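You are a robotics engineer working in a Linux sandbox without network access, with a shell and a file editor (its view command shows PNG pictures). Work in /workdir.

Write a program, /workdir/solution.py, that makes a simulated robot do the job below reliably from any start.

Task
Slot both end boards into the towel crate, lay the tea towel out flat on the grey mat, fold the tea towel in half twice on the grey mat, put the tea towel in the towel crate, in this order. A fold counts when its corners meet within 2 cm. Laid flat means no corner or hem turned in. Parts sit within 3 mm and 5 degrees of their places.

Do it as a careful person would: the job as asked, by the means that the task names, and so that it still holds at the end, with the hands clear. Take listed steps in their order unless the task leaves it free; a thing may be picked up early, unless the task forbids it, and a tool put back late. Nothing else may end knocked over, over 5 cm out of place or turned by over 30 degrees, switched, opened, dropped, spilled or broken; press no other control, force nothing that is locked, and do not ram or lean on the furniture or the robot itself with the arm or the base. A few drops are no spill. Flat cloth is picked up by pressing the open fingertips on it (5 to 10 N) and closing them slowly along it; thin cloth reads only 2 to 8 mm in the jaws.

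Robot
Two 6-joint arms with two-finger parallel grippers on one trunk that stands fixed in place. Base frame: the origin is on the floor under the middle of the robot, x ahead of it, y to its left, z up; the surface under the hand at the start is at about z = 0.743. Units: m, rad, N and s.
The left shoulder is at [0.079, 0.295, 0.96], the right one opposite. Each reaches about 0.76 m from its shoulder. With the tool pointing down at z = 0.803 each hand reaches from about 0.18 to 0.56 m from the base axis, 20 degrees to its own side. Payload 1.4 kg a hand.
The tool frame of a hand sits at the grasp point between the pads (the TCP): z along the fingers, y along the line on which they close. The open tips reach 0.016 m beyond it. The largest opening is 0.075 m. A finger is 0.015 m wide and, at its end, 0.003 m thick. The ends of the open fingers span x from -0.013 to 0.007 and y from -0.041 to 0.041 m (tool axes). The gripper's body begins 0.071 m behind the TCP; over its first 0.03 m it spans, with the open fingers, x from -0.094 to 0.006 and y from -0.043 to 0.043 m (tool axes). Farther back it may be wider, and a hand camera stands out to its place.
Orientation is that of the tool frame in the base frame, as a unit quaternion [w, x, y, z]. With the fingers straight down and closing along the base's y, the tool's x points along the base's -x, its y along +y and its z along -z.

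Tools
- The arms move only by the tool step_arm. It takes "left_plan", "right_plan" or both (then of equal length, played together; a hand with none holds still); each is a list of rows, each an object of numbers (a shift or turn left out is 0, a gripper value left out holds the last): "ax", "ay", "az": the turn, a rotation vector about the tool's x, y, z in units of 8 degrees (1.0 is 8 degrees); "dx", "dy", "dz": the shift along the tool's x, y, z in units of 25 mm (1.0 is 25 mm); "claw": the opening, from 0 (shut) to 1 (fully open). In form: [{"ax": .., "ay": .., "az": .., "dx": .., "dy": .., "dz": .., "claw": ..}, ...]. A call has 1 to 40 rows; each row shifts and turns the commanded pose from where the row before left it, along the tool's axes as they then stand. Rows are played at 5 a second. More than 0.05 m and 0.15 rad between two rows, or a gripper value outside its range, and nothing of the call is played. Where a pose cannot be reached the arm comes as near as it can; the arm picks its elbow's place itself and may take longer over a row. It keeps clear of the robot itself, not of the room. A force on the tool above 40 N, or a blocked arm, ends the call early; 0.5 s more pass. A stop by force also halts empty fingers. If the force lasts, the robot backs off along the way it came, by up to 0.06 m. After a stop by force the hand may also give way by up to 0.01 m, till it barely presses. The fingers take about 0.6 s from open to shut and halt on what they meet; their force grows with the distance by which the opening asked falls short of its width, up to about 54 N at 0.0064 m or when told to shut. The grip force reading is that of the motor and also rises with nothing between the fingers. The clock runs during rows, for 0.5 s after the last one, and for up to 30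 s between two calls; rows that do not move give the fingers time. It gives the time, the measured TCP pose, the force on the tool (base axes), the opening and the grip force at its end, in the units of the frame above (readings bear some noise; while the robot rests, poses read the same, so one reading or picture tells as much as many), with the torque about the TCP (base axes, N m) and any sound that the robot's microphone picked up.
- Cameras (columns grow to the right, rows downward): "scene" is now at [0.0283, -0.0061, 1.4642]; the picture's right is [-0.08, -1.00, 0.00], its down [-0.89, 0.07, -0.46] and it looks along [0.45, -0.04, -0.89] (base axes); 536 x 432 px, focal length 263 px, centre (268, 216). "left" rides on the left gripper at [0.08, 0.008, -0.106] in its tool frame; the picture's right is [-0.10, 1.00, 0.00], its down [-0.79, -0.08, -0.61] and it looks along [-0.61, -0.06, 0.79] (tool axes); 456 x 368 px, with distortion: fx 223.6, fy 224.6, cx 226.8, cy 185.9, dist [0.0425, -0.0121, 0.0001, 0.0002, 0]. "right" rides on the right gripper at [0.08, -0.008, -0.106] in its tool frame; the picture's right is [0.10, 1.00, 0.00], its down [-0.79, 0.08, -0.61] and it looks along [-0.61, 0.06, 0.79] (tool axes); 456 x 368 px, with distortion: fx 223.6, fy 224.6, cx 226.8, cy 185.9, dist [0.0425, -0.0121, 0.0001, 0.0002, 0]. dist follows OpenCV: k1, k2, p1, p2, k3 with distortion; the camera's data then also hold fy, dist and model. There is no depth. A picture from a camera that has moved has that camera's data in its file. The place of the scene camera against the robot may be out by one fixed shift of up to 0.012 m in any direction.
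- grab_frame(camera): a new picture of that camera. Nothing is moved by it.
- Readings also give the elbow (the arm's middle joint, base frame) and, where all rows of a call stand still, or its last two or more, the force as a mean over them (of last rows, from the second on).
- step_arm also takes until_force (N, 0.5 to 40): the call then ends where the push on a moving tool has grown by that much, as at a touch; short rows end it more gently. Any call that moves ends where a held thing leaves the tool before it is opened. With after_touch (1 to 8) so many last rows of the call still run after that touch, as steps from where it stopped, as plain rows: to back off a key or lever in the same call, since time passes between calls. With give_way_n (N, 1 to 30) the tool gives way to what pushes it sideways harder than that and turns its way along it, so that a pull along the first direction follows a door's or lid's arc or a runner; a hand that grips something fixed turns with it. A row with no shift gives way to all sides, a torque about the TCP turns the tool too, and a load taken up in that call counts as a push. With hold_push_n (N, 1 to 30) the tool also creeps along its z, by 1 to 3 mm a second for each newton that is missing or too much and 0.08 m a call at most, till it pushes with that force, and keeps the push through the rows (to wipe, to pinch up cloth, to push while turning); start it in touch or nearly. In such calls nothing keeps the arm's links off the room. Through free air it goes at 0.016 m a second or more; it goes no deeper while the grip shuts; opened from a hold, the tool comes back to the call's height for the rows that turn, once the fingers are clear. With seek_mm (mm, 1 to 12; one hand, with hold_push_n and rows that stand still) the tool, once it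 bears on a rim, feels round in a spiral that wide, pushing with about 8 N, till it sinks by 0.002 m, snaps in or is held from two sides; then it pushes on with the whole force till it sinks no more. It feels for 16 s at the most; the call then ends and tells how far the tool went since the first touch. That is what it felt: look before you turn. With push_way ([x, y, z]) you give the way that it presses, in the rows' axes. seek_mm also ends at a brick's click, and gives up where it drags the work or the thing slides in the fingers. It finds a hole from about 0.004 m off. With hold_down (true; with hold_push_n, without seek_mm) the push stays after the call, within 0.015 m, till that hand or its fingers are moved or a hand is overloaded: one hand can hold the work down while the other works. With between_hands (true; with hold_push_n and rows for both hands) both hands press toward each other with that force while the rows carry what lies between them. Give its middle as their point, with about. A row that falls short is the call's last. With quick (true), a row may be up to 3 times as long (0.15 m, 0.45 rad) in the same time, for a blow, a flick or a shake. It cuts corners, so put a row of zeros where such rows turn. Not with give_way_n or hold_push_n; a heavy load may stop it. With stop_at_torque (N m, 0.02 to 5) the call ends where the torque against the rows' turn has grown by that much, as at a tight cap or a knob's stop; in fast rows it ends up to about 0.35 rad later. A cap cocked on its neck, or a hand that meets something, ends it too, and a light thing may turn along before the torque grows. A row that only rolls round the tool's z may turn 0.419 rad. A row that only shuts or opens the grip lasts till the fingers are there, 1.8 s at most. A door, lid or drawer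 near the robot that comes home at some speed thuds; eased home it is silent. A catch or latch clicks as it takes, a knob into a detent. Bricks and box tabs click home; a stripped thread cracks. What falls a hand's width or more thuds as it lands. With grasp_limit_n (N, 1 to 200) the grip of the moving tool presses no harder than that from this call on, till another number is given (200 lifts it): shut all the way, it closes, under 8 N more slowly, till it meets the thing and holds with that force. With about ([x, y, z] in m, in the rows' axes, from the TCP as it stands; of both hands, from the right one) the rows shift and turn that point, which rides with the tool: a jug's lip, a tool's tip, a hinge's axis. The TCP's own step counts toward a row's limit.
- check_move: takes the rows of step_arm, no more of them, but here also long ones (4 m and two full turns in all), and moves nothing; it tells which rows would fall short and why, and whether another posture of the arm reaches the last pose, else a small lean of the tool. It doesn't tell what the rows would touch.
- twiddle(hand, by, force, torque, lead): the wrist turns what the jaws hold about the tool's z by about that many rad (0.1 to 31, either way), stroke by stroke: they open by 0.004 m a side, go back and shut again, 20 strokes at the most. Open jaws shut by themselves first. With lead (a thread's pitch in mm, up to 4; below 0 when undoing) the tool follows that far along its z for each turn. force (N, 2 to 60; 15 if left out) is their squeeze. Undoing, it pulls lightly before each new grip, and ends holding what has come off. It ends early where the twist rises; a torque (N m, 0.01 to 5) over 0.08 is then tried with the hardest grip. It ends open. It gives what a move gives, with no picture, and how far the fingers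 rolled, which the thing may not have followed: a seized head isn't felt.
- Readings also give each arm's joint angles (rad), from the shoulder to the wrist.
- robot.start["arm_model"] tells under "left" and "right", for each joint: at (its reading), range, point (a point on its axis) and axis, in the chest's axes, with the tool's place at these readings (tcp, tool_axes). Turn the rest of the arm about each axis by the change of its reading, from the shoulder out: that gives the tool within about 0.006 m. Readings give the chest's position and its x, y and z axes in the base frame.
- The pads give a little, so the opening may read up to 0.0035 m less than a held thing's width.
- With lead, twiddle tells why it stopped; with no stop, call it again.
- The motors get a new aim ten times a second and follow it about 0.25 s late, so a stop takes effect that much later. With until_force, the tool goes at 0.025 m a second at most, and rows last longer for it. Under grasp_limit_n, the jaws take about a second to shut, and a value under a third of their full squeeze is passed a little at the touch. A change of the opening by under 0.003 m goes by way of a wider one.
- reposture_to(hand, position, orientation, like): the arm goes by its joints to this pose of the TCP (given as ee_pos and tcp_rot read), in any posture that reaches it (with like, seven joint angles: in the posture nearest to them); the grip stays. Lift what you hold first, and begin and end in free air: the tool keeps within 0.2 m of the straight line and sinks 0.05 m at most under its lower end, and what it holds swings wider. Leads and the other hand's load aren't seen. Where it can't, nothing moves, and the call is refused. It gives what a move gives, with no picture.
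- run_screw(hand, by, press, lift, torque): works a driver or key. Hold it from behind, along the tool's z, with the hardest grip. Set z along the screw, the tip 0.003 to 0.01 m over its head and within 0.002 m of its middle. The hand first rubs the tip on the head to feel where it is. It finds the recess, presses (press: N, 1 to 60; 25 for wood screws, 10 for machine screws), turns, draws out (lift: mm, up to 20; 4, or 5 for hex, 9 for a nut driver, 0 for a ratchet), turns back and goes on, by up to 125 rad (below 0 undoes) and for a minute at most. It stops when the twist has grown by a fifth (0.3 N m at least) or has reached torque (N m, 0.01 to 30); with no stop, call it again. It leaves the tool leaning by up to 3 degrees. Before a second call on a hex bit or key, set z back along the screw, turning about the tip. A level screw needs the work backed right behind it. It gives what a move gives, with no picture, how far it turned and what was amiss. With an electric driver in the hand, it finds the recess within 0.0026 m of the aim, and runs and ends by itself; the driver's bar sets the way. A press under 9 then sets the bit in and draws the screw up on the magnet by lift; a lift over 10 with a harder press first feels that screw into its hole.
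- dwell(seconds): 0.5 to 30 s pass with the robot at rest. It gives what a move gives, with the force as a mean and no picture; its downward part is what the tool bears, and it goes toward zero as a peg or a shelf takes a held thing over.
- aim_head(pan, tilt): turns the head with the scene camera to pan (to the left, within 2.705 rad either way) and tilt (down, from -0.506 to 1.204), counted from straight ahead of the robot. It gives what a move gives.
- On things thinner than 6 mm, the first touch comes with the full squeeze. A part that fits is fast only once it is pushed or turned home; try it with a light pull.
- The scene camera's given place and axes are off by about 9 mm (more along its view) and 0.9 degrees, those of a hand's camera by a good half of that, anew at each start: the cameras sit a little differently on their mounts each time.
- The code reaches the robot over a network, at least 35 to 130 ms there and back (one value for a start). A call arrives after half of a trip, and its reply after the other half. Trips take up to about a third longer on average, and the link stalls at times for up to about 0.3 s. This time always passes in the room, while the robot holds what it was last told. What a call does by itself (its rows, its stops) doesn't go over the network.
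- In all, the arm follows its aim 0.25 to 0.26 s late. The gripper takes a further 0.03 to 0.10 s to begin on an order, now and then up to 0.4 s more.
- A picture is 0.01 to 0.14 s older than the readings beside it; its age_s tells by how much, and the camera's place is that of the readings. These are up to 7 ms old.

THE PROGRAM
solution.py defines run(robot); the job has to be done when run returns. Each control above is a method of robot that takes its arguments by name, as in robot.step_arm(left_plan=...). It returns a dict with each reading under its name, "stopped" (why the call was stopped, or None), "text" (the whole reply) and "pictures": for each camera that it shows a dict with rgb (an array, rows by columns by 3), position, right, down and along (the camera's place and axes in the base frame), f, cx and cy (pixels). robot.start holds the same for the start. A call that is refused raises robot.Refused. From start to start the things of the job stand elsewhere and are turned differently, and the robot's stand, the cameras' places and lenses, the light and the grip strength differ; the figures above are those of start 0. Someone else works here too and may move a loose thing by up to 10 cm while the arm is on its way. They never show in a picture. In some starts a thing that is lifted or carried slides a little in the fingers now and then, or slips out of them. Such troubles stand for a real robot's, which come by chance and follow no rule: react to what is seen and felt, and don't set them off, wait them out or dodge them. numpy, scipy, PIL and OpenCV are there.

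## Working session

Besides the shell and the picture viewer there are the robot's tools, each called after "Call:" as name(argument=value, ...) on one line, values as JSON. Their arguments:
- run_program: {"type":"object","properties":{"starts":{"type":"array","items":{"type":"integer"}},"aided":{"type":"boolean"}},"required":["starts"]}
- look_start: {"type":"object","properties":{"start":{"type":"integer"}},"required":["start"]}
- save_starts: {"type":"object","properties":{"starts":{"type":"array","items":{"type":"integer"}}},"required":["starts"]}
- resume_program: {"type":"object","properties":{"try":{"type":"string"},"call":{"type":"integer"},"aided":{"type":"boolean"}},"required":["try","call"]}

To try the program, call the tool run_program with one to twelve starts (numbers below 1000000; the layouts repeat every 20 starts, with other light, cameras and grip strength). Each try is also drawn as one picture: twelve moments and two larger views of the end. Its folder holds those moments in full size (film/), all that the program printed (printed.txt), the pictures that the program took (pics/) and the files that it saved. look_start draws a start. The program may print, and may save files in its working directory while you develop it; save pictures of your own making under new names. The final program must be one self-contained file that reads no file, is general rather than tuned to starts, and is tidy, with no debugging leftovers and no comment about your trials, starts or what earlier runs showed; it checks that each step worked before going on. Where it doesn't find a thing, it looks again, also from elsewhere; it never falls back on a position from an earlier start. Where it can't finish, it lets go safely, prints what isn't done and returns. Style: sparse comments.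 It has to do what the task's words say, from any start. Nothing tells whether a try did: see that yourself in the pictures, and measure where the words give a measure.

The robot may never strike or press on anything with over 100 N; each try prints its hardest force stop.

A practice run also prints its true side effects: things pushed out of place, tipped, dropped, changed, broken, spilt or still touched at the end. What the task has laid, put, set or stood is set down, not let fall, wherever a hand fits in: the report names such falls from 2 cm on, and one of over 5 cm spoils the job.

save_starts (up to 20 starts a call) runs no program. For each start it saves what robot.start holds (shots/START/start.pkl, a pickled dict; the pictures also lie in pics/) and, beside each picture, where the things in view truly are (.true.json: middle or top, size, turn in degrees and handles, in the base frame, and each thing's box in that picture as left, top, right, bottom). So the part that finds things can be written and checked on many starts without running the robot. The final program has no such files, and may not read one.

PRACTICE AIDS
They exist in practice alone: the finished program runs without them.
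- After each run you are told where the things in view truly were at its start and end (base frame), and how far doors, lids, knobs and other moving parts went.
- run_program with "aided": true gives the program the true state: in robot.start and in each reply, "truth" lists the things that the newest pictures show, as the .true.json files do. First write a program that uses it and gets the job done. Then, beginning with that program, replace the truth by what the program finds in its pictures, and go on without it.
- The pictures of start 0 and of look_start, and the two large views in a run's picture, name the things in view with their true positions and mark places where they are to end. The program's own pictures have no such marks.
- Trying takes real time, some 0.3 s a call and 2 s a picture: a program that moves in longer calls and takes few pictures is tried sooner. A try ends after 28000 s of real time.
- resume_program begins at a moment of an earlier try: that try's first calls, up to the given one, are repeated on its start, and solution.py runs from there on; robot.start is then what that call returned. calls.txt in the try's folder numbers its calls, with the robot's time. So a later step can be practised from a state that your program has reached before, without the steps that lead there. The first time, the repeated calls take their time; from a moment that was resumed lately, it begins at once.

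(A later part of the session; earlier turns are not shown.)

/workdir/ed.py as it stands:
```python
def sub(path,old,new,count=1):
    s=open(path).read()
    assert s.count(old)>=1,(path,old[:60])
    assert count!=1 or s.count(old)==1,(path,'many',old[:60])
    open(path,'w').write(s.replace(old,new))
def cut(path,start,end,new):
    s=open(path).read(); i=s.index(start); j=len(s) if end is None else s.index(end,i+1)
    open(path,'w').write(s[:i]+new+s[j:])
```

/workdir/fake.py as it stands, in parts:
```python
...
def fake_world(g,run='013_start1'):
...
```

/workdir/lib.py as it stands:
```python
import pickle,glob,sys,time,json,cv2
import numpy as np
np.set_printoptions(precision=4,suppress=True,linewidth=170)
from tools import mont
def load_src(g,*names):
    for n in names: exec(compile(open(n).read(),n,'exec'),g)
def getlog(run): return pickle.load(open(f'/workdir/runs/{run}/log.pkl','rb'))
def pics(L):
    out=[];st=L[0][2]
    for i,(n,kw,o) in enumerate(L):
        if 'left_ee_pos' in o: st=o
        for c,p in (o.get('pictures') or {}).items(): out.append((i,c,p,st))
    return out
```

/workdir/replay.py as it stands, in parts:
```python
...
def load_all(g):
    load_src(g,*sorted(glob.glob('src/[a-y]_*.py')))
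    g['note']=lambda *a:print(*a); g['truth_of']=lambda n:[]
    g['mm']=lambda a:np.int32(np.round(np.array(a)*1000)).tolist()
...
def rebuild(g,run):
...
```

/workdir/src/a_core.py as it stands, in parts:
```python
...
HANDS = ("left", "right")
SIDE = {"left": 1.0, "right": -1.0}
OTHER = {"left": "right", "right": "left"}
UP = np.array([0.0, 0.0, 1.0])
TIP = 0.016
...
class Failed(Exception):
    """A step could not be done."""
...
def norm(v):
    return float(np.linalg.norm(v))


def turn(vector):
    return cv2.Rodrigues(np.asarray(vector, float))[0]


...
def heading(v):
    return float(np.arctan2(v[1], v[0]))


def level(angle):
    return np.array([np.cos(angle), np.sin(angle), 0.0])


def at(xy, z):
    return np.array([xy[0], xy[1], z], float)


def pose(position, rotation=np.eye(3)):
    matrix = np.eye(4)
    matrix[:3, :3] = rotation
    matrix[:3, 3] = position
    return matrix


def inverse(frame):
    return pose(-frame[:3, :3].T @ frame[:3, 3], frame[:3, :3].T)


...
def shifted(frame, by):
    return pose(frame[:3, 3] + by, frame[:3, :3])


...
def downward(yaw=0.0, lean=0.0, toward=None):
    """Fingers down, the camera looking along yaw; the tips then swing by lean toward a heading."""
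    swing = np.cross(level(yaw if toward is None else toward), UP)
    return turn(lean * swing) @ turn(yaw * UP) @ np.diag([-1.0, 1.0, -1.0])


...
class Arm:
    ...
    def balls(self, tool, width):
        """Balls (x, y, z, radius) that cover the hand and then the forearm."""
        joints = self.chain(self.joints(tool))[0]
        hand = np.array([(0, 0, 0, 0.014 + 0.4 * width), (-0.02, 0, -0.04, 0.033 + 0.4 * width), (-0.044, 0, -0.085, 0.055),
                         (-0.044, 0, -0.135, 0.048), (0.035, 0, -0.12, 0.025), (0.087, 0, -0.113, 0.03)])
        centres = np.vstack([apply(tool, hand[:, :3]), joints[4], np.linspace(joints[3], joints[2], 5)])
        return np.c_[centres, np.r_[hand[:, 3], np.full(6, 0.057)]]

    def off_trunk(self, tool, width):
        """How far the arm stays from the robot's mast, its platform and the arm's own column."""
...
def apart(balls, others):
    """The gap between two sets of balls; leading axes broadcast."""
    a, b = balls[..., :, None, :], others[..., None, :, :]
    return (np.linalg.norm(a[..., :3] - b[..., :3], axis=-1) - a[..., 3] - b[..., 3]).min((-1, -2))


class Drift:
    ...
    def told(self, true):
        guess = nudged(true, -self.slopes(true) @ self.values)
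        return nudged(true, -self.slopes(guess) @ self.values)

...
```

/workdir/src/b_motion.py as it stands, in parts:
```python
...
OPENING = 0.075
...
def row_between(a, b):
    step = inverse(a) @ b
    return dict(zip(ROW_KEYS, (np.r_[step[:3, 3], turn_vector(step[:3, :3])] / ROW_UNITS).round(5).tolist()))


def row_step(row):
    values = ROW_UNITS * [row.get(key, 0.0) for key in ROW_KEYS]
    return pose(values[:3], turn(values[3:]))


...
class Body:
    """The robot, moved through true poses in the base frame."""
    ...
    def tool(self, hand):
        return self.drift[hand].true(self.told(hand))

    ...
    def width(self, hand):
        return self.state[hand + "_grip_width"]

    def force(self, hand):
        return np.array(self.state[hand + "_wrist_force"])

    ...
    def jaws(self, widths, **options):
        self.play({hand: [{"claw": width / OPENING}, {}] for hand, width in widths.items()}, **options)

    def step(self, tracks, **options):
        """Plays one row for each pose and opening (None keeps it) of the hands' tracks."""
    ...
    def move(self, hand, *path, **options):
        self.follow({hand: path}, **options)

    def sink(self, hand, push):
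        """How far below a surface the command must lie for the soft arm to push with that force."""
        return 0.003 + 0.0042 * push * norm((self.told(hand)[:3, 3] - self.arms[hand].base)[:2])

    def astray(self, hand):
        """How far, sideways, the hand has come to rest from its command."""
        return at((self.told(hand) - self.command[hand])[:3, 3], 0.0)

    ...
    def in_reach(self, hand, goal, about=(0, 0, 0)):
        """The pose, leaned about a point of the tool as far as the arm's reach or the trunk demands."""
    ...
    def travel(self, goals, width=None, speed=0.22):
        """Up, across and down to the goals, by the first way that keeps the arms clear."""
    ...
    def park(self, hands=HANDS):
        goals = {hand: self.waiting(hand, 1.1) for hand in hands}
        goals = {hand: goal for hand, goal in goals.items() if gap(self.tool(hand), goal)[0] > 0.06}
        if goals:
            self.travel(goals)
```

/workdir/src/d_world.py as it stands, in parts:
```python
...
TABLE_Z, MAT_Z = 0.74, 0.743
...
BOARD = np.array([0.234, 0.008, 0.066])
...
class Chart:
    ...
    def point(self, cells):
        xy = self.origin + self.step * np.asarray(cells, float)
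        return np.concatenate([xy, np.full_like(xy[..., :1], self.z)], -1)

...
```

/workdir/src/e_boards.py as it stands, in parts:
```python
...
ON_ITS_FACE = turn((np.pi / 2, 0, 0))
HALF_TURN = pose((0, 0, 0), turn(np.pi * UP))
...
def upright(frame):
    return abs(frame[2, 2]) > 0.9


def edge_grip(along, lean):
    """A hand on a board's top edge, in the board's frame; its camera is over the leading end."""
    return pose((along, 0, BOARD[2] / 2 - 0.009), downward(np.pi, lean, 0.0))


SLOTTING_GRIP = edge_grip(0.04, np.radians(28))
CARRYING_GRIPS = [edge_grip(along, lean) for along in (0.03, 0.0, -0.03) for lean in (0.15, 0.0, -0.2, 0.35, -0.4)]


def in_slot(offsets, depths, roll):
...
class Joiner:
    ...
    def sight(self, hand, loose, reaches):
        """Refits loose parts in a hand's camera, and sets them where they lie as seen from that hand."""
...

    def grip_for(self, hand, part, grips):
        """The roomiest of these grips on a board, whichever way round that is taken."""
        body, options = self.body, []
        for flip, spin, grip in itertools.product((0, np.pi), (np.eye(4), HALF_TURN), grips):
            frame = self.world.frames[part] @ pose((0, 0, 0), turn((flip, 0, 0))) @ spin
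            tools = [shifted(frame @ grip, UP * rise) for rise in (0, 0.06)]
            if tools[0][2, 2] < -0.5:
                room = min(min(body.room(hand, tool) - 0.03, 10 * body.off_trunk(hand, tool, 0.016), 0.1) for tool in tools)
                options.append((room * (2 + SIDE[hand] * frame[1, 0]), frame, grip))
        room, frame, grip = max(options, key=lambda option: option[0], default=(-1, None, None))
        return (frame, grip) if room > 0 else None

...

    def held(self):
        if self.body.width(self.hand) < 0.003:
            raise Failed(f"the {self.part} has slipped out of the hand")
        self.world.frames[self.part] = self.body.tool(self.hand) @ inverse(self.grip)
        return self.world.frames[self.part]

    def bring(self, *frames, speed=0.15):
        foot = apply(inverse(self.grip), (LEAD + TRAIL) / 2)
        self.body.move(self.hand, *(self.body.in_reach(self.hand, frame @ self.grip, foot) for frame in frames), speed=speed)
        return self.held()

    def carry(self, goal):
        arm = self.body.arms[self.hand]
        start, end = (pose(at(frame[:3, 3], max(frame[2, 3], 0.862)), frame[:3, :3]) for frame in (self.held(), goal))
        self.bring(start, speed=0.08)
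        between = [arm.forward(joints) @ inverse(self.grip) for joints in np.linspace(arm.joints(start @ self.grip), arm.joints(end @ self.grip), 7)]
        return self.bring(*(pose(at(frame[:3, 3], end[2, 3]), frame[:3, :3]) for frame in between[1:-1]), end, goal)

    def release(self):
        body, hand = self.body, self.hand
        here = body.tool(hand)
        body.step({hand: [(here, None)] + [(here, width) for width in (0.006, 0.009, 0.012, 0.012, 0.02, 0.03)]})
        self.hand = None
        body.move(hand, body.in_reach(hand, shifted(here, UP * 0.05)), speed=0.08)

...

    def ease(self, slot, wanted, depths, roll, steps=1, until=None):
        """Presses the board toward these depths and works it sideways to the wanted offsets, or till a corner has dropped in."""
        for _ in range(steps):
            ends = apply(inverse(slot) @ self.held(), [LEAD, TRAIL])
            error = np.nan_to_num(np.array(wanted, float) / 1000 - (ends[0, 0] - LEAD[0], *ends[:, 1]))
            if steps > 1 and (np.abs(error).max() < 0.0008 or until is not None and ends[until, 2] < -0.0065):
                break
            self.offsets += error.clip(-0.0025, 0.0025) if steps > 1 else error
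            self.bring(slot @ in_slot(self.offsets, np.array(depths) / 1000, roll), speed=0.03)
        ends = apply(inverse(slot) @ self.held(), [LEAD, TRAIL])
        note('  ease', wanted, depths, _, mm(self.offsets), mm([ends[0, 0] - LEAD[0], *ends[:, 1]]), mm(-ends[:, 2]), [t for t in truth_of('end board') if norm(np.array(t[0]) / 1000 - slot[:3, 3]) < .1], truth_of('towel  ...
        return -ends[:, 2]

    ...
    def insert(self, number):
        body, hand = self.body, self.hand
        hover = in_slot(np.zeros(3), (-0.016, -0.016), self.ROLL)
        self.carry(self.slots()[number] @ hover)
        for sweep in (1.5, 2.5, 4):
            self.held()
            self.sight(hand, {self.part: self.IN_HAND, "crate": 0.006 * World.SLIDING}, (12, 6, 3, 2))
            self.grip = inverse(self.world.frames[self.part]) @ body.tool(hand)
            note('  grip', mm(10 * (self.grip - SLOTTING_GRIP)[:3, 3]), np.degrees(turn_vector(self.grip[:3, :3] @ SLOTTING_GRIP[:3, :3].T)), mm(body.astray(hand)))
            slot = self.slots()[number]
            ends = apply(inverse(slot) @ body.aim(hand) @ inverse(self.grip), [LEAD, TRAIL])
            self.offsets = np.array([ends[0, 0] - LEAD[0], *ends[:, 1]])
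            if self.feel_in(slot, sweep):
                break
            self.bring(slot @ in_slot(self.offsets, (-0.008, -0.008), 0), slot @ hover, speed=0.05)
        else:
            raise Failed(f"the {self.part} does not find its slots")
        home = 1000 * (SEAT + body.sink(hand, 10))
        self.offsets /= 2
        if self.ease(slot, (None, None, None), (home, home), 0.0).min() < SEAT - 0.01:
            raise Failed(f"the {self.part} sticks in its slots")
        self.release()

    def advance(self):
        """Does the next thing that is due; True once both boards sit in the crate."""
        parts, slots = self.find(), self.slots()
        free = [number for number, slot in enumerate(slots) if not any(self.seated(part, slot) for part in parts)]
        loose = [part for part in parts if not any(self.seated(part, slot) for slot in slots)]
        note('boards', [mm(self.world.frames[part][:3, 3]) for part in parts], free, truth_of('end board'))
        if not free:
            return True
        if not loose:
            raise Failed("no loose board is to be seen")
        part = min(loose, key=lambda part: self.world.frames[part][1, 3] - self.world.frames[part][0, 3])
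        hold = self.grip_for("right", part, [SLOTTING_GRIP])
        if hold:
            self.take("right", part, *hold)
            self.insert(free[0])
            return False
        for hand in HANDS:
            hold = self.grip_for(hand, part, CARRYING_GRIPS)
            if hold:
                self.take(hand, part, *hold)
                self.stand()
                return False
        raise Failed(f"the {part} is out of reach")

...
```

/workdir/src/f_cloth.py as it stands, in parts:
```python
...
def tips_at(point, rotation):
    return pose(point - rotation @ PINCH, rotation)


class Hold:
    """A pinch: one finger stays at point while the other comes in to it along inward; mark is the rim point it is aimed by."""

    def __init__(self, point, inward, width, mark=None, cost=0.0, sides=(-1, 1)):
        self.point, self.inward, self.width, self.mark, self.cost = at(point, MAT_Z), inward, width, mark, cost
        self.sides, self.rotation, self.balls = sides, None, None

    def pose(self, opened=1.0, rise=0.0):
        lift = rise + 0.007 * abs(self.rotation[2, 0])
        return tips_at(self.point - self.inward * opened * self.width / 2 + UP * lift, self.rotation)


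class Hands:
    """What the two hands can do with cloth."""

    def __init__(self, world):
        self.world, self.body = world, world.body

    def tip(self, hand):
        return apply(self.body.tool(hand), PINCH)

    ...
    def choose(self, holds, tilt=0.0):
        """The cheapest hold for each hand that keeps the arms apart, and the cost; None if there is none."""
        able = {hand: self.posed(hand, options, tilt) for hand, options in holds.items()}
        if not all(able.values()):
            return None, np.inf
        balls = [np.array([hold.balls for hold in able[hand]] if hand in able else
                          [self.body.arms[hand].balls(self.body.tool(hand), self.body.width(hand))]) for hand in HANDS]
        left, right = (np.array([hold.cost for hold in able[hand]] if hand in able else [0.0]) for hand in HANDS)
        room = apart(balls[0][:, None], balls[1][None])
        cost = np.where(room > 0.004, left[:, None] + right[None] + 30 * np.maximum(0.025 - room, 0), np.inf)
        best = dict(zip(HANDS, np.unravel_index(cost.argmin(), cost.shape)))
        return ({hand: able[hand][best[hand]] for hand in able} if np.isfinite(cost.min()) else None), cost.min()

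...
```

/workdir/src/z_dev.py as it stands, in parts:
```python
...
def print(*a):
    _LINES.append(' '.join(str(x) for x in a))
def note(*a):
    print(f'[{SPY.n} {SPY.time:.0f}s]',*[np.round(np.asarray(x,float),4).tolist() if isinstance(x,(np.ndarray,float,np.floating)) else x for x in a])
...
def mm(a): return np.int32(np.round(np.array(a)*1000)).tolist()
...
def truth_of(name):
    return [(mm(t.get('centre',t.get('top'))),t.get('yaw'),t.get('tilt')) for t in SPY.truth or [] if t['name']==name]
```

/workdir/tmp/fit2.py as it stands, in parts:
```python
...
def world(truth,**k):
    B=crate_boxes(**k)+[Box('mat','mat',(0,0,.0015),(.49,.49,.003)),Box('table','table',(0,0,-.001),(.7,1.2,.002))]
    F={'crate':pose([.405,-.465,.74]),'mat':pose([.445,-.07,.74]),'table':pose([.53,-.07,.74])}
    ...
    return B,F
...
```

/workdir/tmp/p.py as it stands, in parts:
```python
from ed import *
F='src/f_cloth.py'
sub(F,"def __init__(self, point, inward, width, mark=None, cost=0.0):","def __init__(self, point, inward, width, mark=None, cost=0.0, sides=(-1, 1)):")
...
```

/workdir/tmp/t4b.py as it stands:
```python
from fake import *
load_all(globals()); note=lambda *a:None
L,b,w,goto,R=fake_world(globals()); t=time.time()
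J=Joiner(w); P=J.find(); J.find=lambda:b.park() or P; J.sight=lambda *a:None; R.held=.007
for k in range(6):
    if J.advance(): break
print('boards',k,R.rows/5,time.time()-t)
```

```bash
cd /workdir && cat > tmp/e1.py <<'E'
from ed import *
p='src/e_boards.py'
sub(p,'''CARRYING_GRIPS = [edge_grip(along, lean) for along in (0.03, 0.0, -0.03) for lean in (0.15, 0.0, -0.2, 0.35, -0.4)]
''','''CARRYING_GRIPS = [edge_grip(along, lean) for along in (0.03, 0.0, -0.03) for lean in (0.15, 0.0, -0.2, 0.35, -0.4)]
FACE_GRIP = pose((-0.045, TIP - BOARD[1] / 2 - 0.002, 0), ON_ITS_FACE.T @ downward(np.pi))
''')
cut(p,'    def grip_for(','    def held(','''    def grip_for(self, hand, place, grips):
        """The roomiest of these grips on a board at that place, whichever way round the board is taken."""
        body, options = self.body, []
        for flip, spin, grip in itertools.product((0, np.pi), (np.eye(4), HALF_TURN), grips):
            frame = place @ pose((0, 0, 0), turn((flip, 0, 0))) @ spin
            tools = [shifted(frame @ grip, UP * rise) for rise in (0, 0.06)]
            if tools[0][2, 2] < -0.5:
                room = min(min(body.room(hand, tool) - 0.03, 10 * body.off_trunk(hand, tool, 0.016), 0.1) for tool in tools)
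                options.append((room * (2 + SIDE[hand] * frame[1, 0]), frame, grip))
        room, frame, grip = max(options, key=lambda option: option[0], default=(-1, None, None))
        return (frame, grip) if room > 0 else None

    def take(self, hand, part, frame, grip):
        self.world.frames[part] = frame
        self.body.travel({hand: shifted(frame @ grip, UP * 0.06)}, width=0.05)
        self.sight(hand, {part: self.STANDING if upright(frame) else self.LYING}, (16, 8, 4, 2))
        self.clasp(hand, part, grip, UP, 0.03 if upright(frame) else OPENING)

    def clasp(self, hand, part, grip, back, width):
        body, frame = self.body, self.world.frames[part]
        goal = shifted(frame @ grip, -body.astray(hand))
        width += np.clip(2 * body.off_trunk(hand, goal, width) - 0.004, -0.015, 0)
        body.jaws({hand: width})
        body.move(hand, shifted(goal, back * 0.035), speed=0.05)
        body.move(hand, goal, speed=0.05)
        body.step({hand: [(goal, share * width) for share in (0.75, 0.5, 0.3, 0, 0)]})
        note('took', hand, body.width(hand), mm((body.tool(hand) - frame @ grip)[:3, 3]))
        if body.width(hand) < 0.003:
            raise Failed(f"the {hand} hand has missed the {part}")
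        self.part, self.hand = part, hand
        self.grip = shifted(grip, ((inverse(frame) @ body.tool(hand)) - grip)[:3, 3] * (1 - np.abs(grip[:3, 1])))

''')
cut(p,'    def release(','    def ease(','''    def release(self, hand, back=UP):
        body = self.body
        here = body.tool(hand)
        body.step({hand: [(here, None)] + [(here, body.width(hand) + more) for more in (0, 0.0025, 0.0055, 0.0055, 0.013, 0.023)]})
        if hand == self.hand:
            self.hand = None
        body.move(hand, body.in_reach(hand, shifted(here, back * 0.05)), speed=0.08)

    def hand_over(self):
        """Tilts a board that is held across its face, so that the other hand can take it by its edge."""
        giver, taker = self.hand, OTHER[self.hand]
        offered = pose((0.42, 0.0, 0.88), downward(0.0, np.pi / 4, -SIDE[giver] * np.pi / 2))
        frame, grip = self.grip_for(taker, self.carry(offered @ inverse(self.grip)), [edge_grip(0.04, 0.0)]) or (None, None)
        if frame is None:
            raise Failed(f"the {self.part} cannot be handed over")
        self.world.frames[self.part] = frame
        self.body.travel({taker: shifted(frame @ grip, 0.08 * frame[:3, 2])})
        self.clasp(taker, self.part, grip, frame[:3, 2], 0.04)
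        self.release(giver, -offered[:3, 2])
        self.body.park([giver])

    def spot(self):
        """Where a board on the mat is within reach of either hand."""
        return pose(at(self.world.frames["mat"][:3, 3] + (-0.08, 0.08, 0), MAT_Z + BOARD[2] / 2), turn(2.2 * UP))

    def set_down(self):
        body, hand = self.body, self.hand
        lying = pose((0, 0, (BOARD[1] - BOARD[2]) / 2), ON_ITS_FACE) if body.width(hand) > 0.03 else np.eye(4)
        goal = max((self.spot() @ spin @ lying for spin in (np.eye(4), HALF_TURN)), key=lambda frame: body.room(hand, frame @ self.grip))
        self.carry(shifted(goal, UP * 0.015))
        self.bring(shifted(goal, -UP * body.sink(hand, 2)), speed=0.03)
        note('stood', mm((self.held() - goal)[:3, 3]), body.force(hand), truth_of('end board'))
        self.release(hand)

''')
sub(p,'''sticks in its slots")
        self.release()''','''sticks in its slots")
        self.release(hand)''')
cut(p,'        hold = self.grip_for("right", part',None,'''        place = self.world.frames[part]
        hold = self.grip_for("right", place, [SLOTTING_GRIP])
        if hold:
            self.take("right", part, *hold)
            self.insert(free[0])
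            return False
        for hand in HANDS:
            grips = [grip for grip in CARRYING_GRIPS if self.grip_for(hand, self.spot(), [grip])]
            hold = self.grip_for(hand, place, grips if upright(place) else [FACE_GRIP])
            if hold:
                self.take(hand, part, *hold)
                if not upright(place):
                    self.hand_over()
                self.set_down()
                return False
        raise Failed(f"the {part} is out of reach")

    def put_down(self):
        if self.hand and self.body.width(self.hand) > 0.003:
            self.body.park([OTHER[self.hand]])
            self.set_down()
        self.hand = None
''')
E
./py tmp/e1.py
cat > tmp/x7.py <<'E'

def run(robot):
    b=Body(robot); R=np.radians
    C=[(0,'left',0,35,0,-15,(.38,-.06)),(0,'left',0,20,0,0,(.38,-.06)),(-30,'left',-30,35,-30,-25,(.4,-.08)),(-45,'left',-45,30,135,25,(.4,-.08)),(-90,'left',-90,25,90,25,(.38,0)),(-90,'left',-90,10,90,10,(.38,0)),(-90,'left',0,0,0,0,(.38,0))]
    for ang,near,y1,l1,y2,l2,c in C:
        way=level(R(ang)); far=OTHER[near]
        P=lambda s:{near:tips_at(at(c,.83)-way*s/2,downward(R(y1),R(l1))),far:tips_at(at(c,.83)+way*s/2,downward(R(y2),R(l2)))}
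        try:
            if ang==0 and l1==35: b.park()
            S=np.arange(.2,.02,-.005)
            b.travel({h:b.in_reach(h,t) for h,t in P(.26).items()},width=.045)
            rows={h:[] for h in HANDS}; last=dict(b.command)
            for s in S:
                for h,t in P(s).items(): rows[h].append(row_between(last[h],t)); last[h]=t
            o=robot.check_move(left_plan=rows['left'],right_plan=rows['right'])
            G=[float(apart(*[b.arms[h].balls(t,.045) for h,t in P(s).items()])) for s in S]
            print('!',ang,y1,l1,y2,l2,'model zero at row',1+int(np.argmax(np.array(G)<0)),o['text'][:420])
        except Failed as e: print('! failed',ang,e)
E
./mkall tmp/x7.py; ./py tmp/t4b.py
```

```text
boards 5 193.8 5.125872373580933
```

Call:
run_program(starts=[0], aided=true)

```text
start 0: the program ran to its end; ended at 21 s after 11 calls; force stops 0; side effects: none; picture: runs/017_start0/film.png
truly, at the start (base frame, m): end board middle [0.254, 0.306, 0.778], turned -67.0 degrees; end board middle [0.3, 0.326, 0.778], turned -67.0 degrees; tea towel middle [0.498, 0.309, 0.759], its own corners [[0.451, 0.386, 0.741], [0.403, 0.274, 0.741], [0.595, 0.3, 0.741], [0.554, 0.376, 0.741]], 24% lying open; grey mat top [0.445, -0.07, 0.743], turned -90.0 degrees; towel crate top [0.405, -0.465, 0.748], turned -90.0 degrees; board rest middle [0.277, 0.316, 0.75], turned -67.0 degrees
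truly, at the end (base frame, m): end board middle [0.254, 0.306, 0.778], turned -67.0 degrees; end board middle [0.3, 0.326, 0.778], turned -67.0 degrees; tea towel middle [0.498, 0.309, 0.759], its own corners [[0.451, 0.386, 0.741], [0.403, 0.274, 0.741], [0.595, 0.3, 0.741], [0.554, 0.376, 0.741]], 24% lying open; grey mat top [0.445, -0.07, 0.743], turned -90.0 degrees; board rest middle [0.277, 0.316, 0.75], turned -67.0 degrees; towel crate middle [0.405, -0.465, 0.77], turned -90.0 degrees
! failed 0 left hand out of reach, approached as far as the arm can: row 18 (row 18: the arm would meet the other arm; short by 0.033 m and 0.052 rad)
! failed 0 stopped in row 1 (left hand): the arm was blocked (arm near the other arm); the commanded pose is now the measured one
! -30 -30 35 -30 -25 model zero at row 27 right hand would fall short: row 1, 2, 3, 4, 5, 6, 7, 8, 9, 10, 11, 12, 13, 14, 15, 16, 17, 18, 19, 20, 21, 22, 23, 24, 25, 26 (row 1: joint 4 at its end (1 is at the shoulder); short by 0.018 m and 0.262 rad; another posture of the arm reaches the last pose)
! failed -45 the right hand cannot reach [ 0.5  -0.18  0.84]
! -90 -90 25 90 25 model zero at row 21 every row is in reach
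! -90 -90 10 90 10 model zero at row 5 every row is in reach
! -90 0 0 0 0 model zero at row 10 every row is in reach
wall 15 cpu 1
```

```bash
cd /workdir && cat > tmp/t31.py <<'E'
from replay import *
load_all(globals())
L,b,w,goto=rebuild(globals(),'017_start0')
for i,(n,kw,o) in enumerate(L[:6]):
    if n!='step_arm': continue
    goto(i,False); B=[b.arms[h].balls(b.told(h),b.width(h)) for h in HANDS]
    D=np.linalg.norm(B[0][:,None,:3]-B[1][None,:,:3],axis=-1)-B[0][:,None,3]-B[1][None,:,3]
    print(i,len(kw['left_plan']),[mm(b.told(h)[:3,3]) for h in HANDS],[b.told(h)[:3,2].round(2) for h in HANDS],D.min(),np.unravel_index(D.argmin(),D.shape),o['text'][-200:] if i in(2,3) else '')
E
./py tmp/t31.py; grep -l "other arm" runs/*/out.txt; ls runs/017_start0/film
```

```text
1 13 [[188, 558, 972], [190, -558, 974]] [array([-0.01,  0.01, -1.  ]), array([-0.01, -0.02, -1.  ])] 0.6253111697855603 (np.int64(11), np.int64(11)) 
runs/006_start4/out.txt
runs/017_start0/out.txt
00_0s.png
01_0s.png
02_8s.png
03_8s.png
04_8s.png
05_16s.png
06_16s.png
07_21s.png
08_21s.png
09_21s.png
10_21s.png
11_21s.pngTraceback (most recent call last):
  File "/workdir/tmp/t31.py", line 8, in <module>
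    print(i,len(kw['left_plan']),[mm(b.told(h)[:3,3]) for h in HANDS],[b.told(h)[:3,2].round(2) for h in HANDS],D.min(),np.unravel_index(D.argmin(),D.shape),o['text'][-200:] if i in(2,3) else '')
                                                                                                                                                             ~^^^^^^^^
KeyError: 'text'
```

View /workdir/runs/017_start0/film.png

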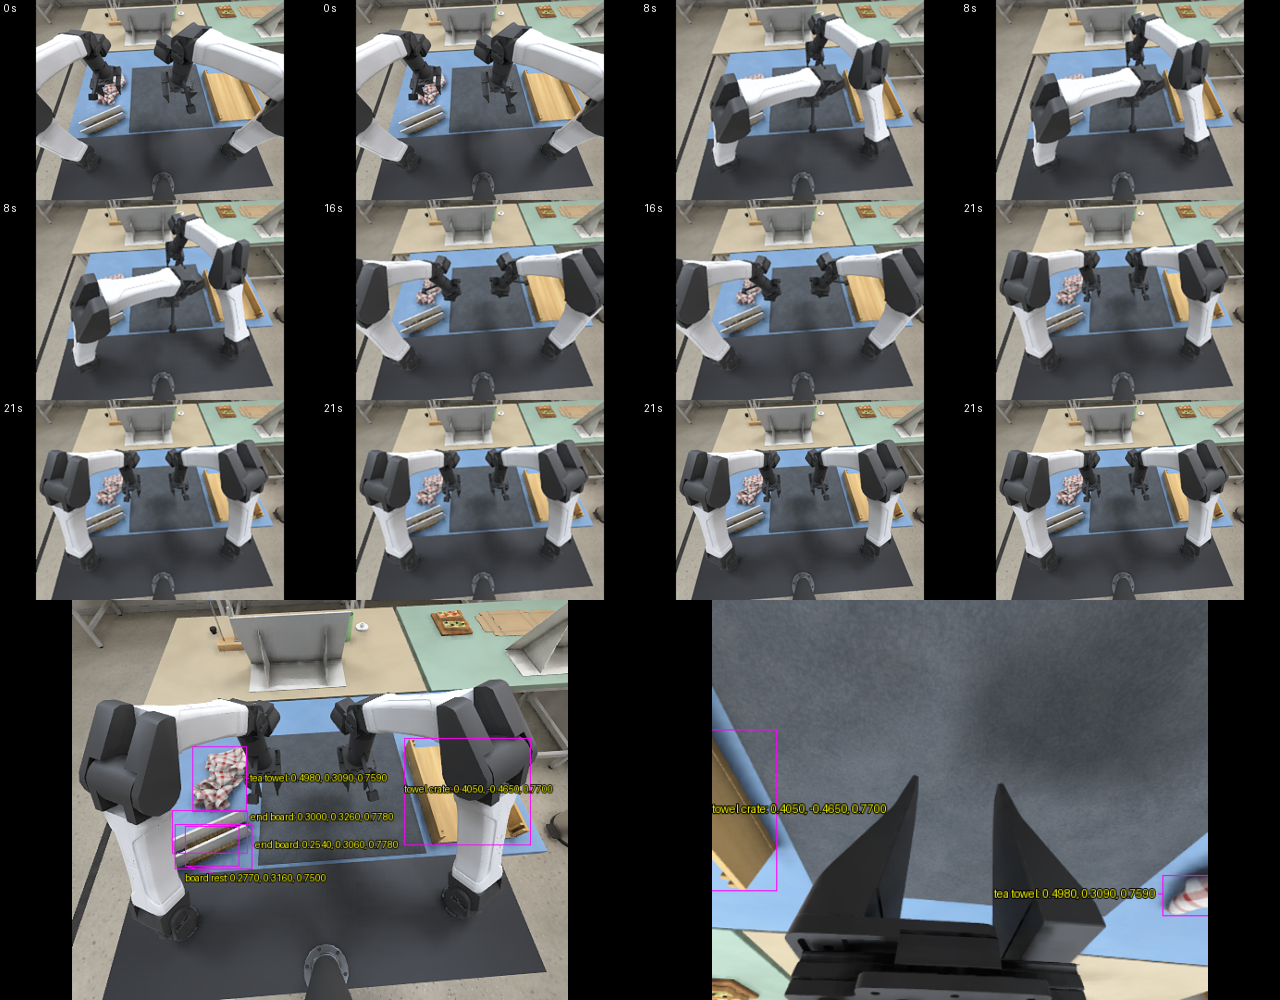

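```bash
cd /workdir && sed -i "s/,o\['text'\]\[-200:\] if i in(2,3) else ''//" tmp/t31.py && cat >> tmp/t31.py <<'E'
goto(1,False); T={h:[b.told(h)] for h in HANDS}
for h in HANDS:
    for r in L[2][1][h+'_plan']: T[h].append(T[h][-1]@row_step(r))
for k in range(14,len(T['left'])):
    B=[b.arms[h].balls(T[h][k],.045) for h in HANDS]; D=np.linalg.norm(B[0][:,None,:3]-B[1][None,:,:3],axis=-1)-B[0][:,None,3]-B[1][None,:,3]
    print(k,[mm(T[h][k][:3,3]) for h in HANDS],D.min().round(3),divmod(int(D.argmin()),12))
print(b.arms['left'].range,b.arms['left'].links,b.arms['left'].wrist,b.arms['left'].shoulder)
E
./py tmp/t31.py
```

```text
1 13 [[188, 558, 972], [190, -558, 974]] [array([-0.01,  0.01, -1.  ]), array([-0.01, -0.02, -1.  ])] 0.6253111697855603 (np.int64(11), np.int64(11))
2 20 [[270, -35, 926], [520, -100, 926]] [array([ 0.43,  0.21, -0.88]), array([ 0.2 ,  0.22, -0.96])] 0.008525586960991587 (np.int64(6), np.int64(11))
3 4 [[269, -35, 926], [520, -100, 926]] [array([ 0.43,  0.21, -0.88]), array([ 0.2 ,  0.22, -0.96])] 0.008024383568583475 (np.int64(6), np.int64(11))
4 8 [[278, -12, 842], [516, -147, 848]] [array([ 0.27,  0.01, -0.96]), array([-0.06,  0.32, -0.94])] 0.08246646631358398 (np.int64(6), np.int64(11))
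14 [[356, 71, 931], [529, -221, 935]] 0.142 (6, 5)
15 [[335, 35, 928], [531, -183, 930]] 0.091 (6, 5)
16 [[308, 2, 926], [530, -144, 926]] 0.05 (6, 10)
17 [[279, -28, 924], [525, -106, 922]] 0.014 (6, 11)
18 [[247, -55, 922], [517, -68, 918]] -0.011 (6, 11)
19 [[241, -60, 887], [516, -62, 883]] -0.012 (6, 11)
20 [[240, -60, 845], [515, -62, 842]] -0.01 (7, 11)
[[-2.5831  3.0194]
 [-1.5359  2.0595]
 [ 0.0349  3.0543]
 [-1.5359  1.5359]
 [ 0.0349  3.1067]
 [-2.0595  2.0595]] [0.2640484425252306, 0.2522313620468319, 0.07403035910804939] [-0.044   0.0001 -0.1662] [0.02 0.96]
```

```bash
cd /workdir && cat > tmp/e2.py <<'E'
from ed import *
p='src/f_cloth.py'
cut(p,'class Hold:','class Hands:','''class Hold:
    """A pinch that ends at point: one finger comes in along inward, or both evenly. It is aimed by mark, a point of the rim."""

    def __init__(self, point, inward, width, mark=None, cost=0.0, sides=(-1, 1), even=False):
        self.point, self.inward, self.width, self.mark, self.cost = at(point, MAT_Z), inward, width, mark, cost
        self.sides, self.even, self.rotation, self.balls = sides, even, None, None

    def pose(self, opened=1.0, rise=0.0, outward=0.0):
        lift = rise + 0.007 * abs(self.rotation[2, 0])
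        return tips_at(self.point - self.inward * (outward + (0 if self.even else opened * self.width / 2)) + UP * lift, self.rotation)


''')
sub(p,"np.where(room > 0.004, left[:, None] + right[None] + 30 * np.maximum(0.025 - room, 0)","np.where(room > 0.012, left[:, None] + right[None] + 30 * np.maximum(0.03 - room, 0)")
E
./py tmp/e2.py; cat > tmp/t32.py <<'E'
from fake import *
load_all(globals()); note=lambda *a:None
L,b,w,goto,R=fake_world(globals(),'016_start12'); H=Hands(w); print(w.frames['mat'][:2,3])
for name,span,angs in (('A2',.11,(0,-20,-40,20,40)),('B1',.275,(0,-15,15)),('B2',.185,(-90,-70))):
  for c in ((.36,-.05),(.40,-.05),(.44,-.05)):
    out=[]
    for ang in angs:
        way=level(np.radians(ang)); best=None,np.inf
        for s in(1,-1):
            holds={h:[Hold(at(c,0)-s*SIDE[h]*way*span/2,level(heading(way)+np.pi/2+t),.04,cost=2*t*t,even=True) for t in(-.3,0,.3)] for h in HANDS}
            best=min(best,H.choose(holds),key=lambda o:o[1])
        out.append(f'{ang}: {best[1]:.2f}'+('' if best[0] is None else ' Lnear' if best[0]['left'].point[0]<best[0]['right'].point[0] else ' Rnear'))
    print(name,c,out)
E
./py tmp/t32.py
```

```text
[ 0.4635 -0.071 ]
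A2 (0.36, -0.05) ['0: inf', '-20: 1.81 Lnear', '-40: 0.74 Lnear', '20: inf', '40: 0.72 Rnear']
A2 (0.4, -0.05) ['0: inf', '-20: 0.87 Lnear', '-40: 0.67 Lnear', '20: 1.36 Rnear', '40: 0.60 Rnear']
A2 (0.44, -0.05) ['0: inf', '-20: 1.27 Lnear', '-40: 0.72 Lnear', '20: inf', '40: inf']
B1 (0.36, -0.05) ['0: inf', '-15: 1.22 Lnear', '15: 1.01 Rnear']
B1 (0.4, -0.05) ['0: 1.28 Lnear', '-15: 0.30 Lnear', '15: 1.03 Rnear']
B1 (0.44, -0.05) ['0: 0.90 Rnear', '-15: 0.09 Lnear', '15: 0.72 Rnear']
B2 (0.36, -0.05) ['-90: 0.10 Rnear', '-70: 0.12 Lnear']
B2 (0.4, -0.05) ['-90: 0.11 Rnear', '-70: 0.12 Lnear']
B2 (0.44, -0.05) ['-90: 0.12 Rnear', '-70: 0.11 Lnear']
```

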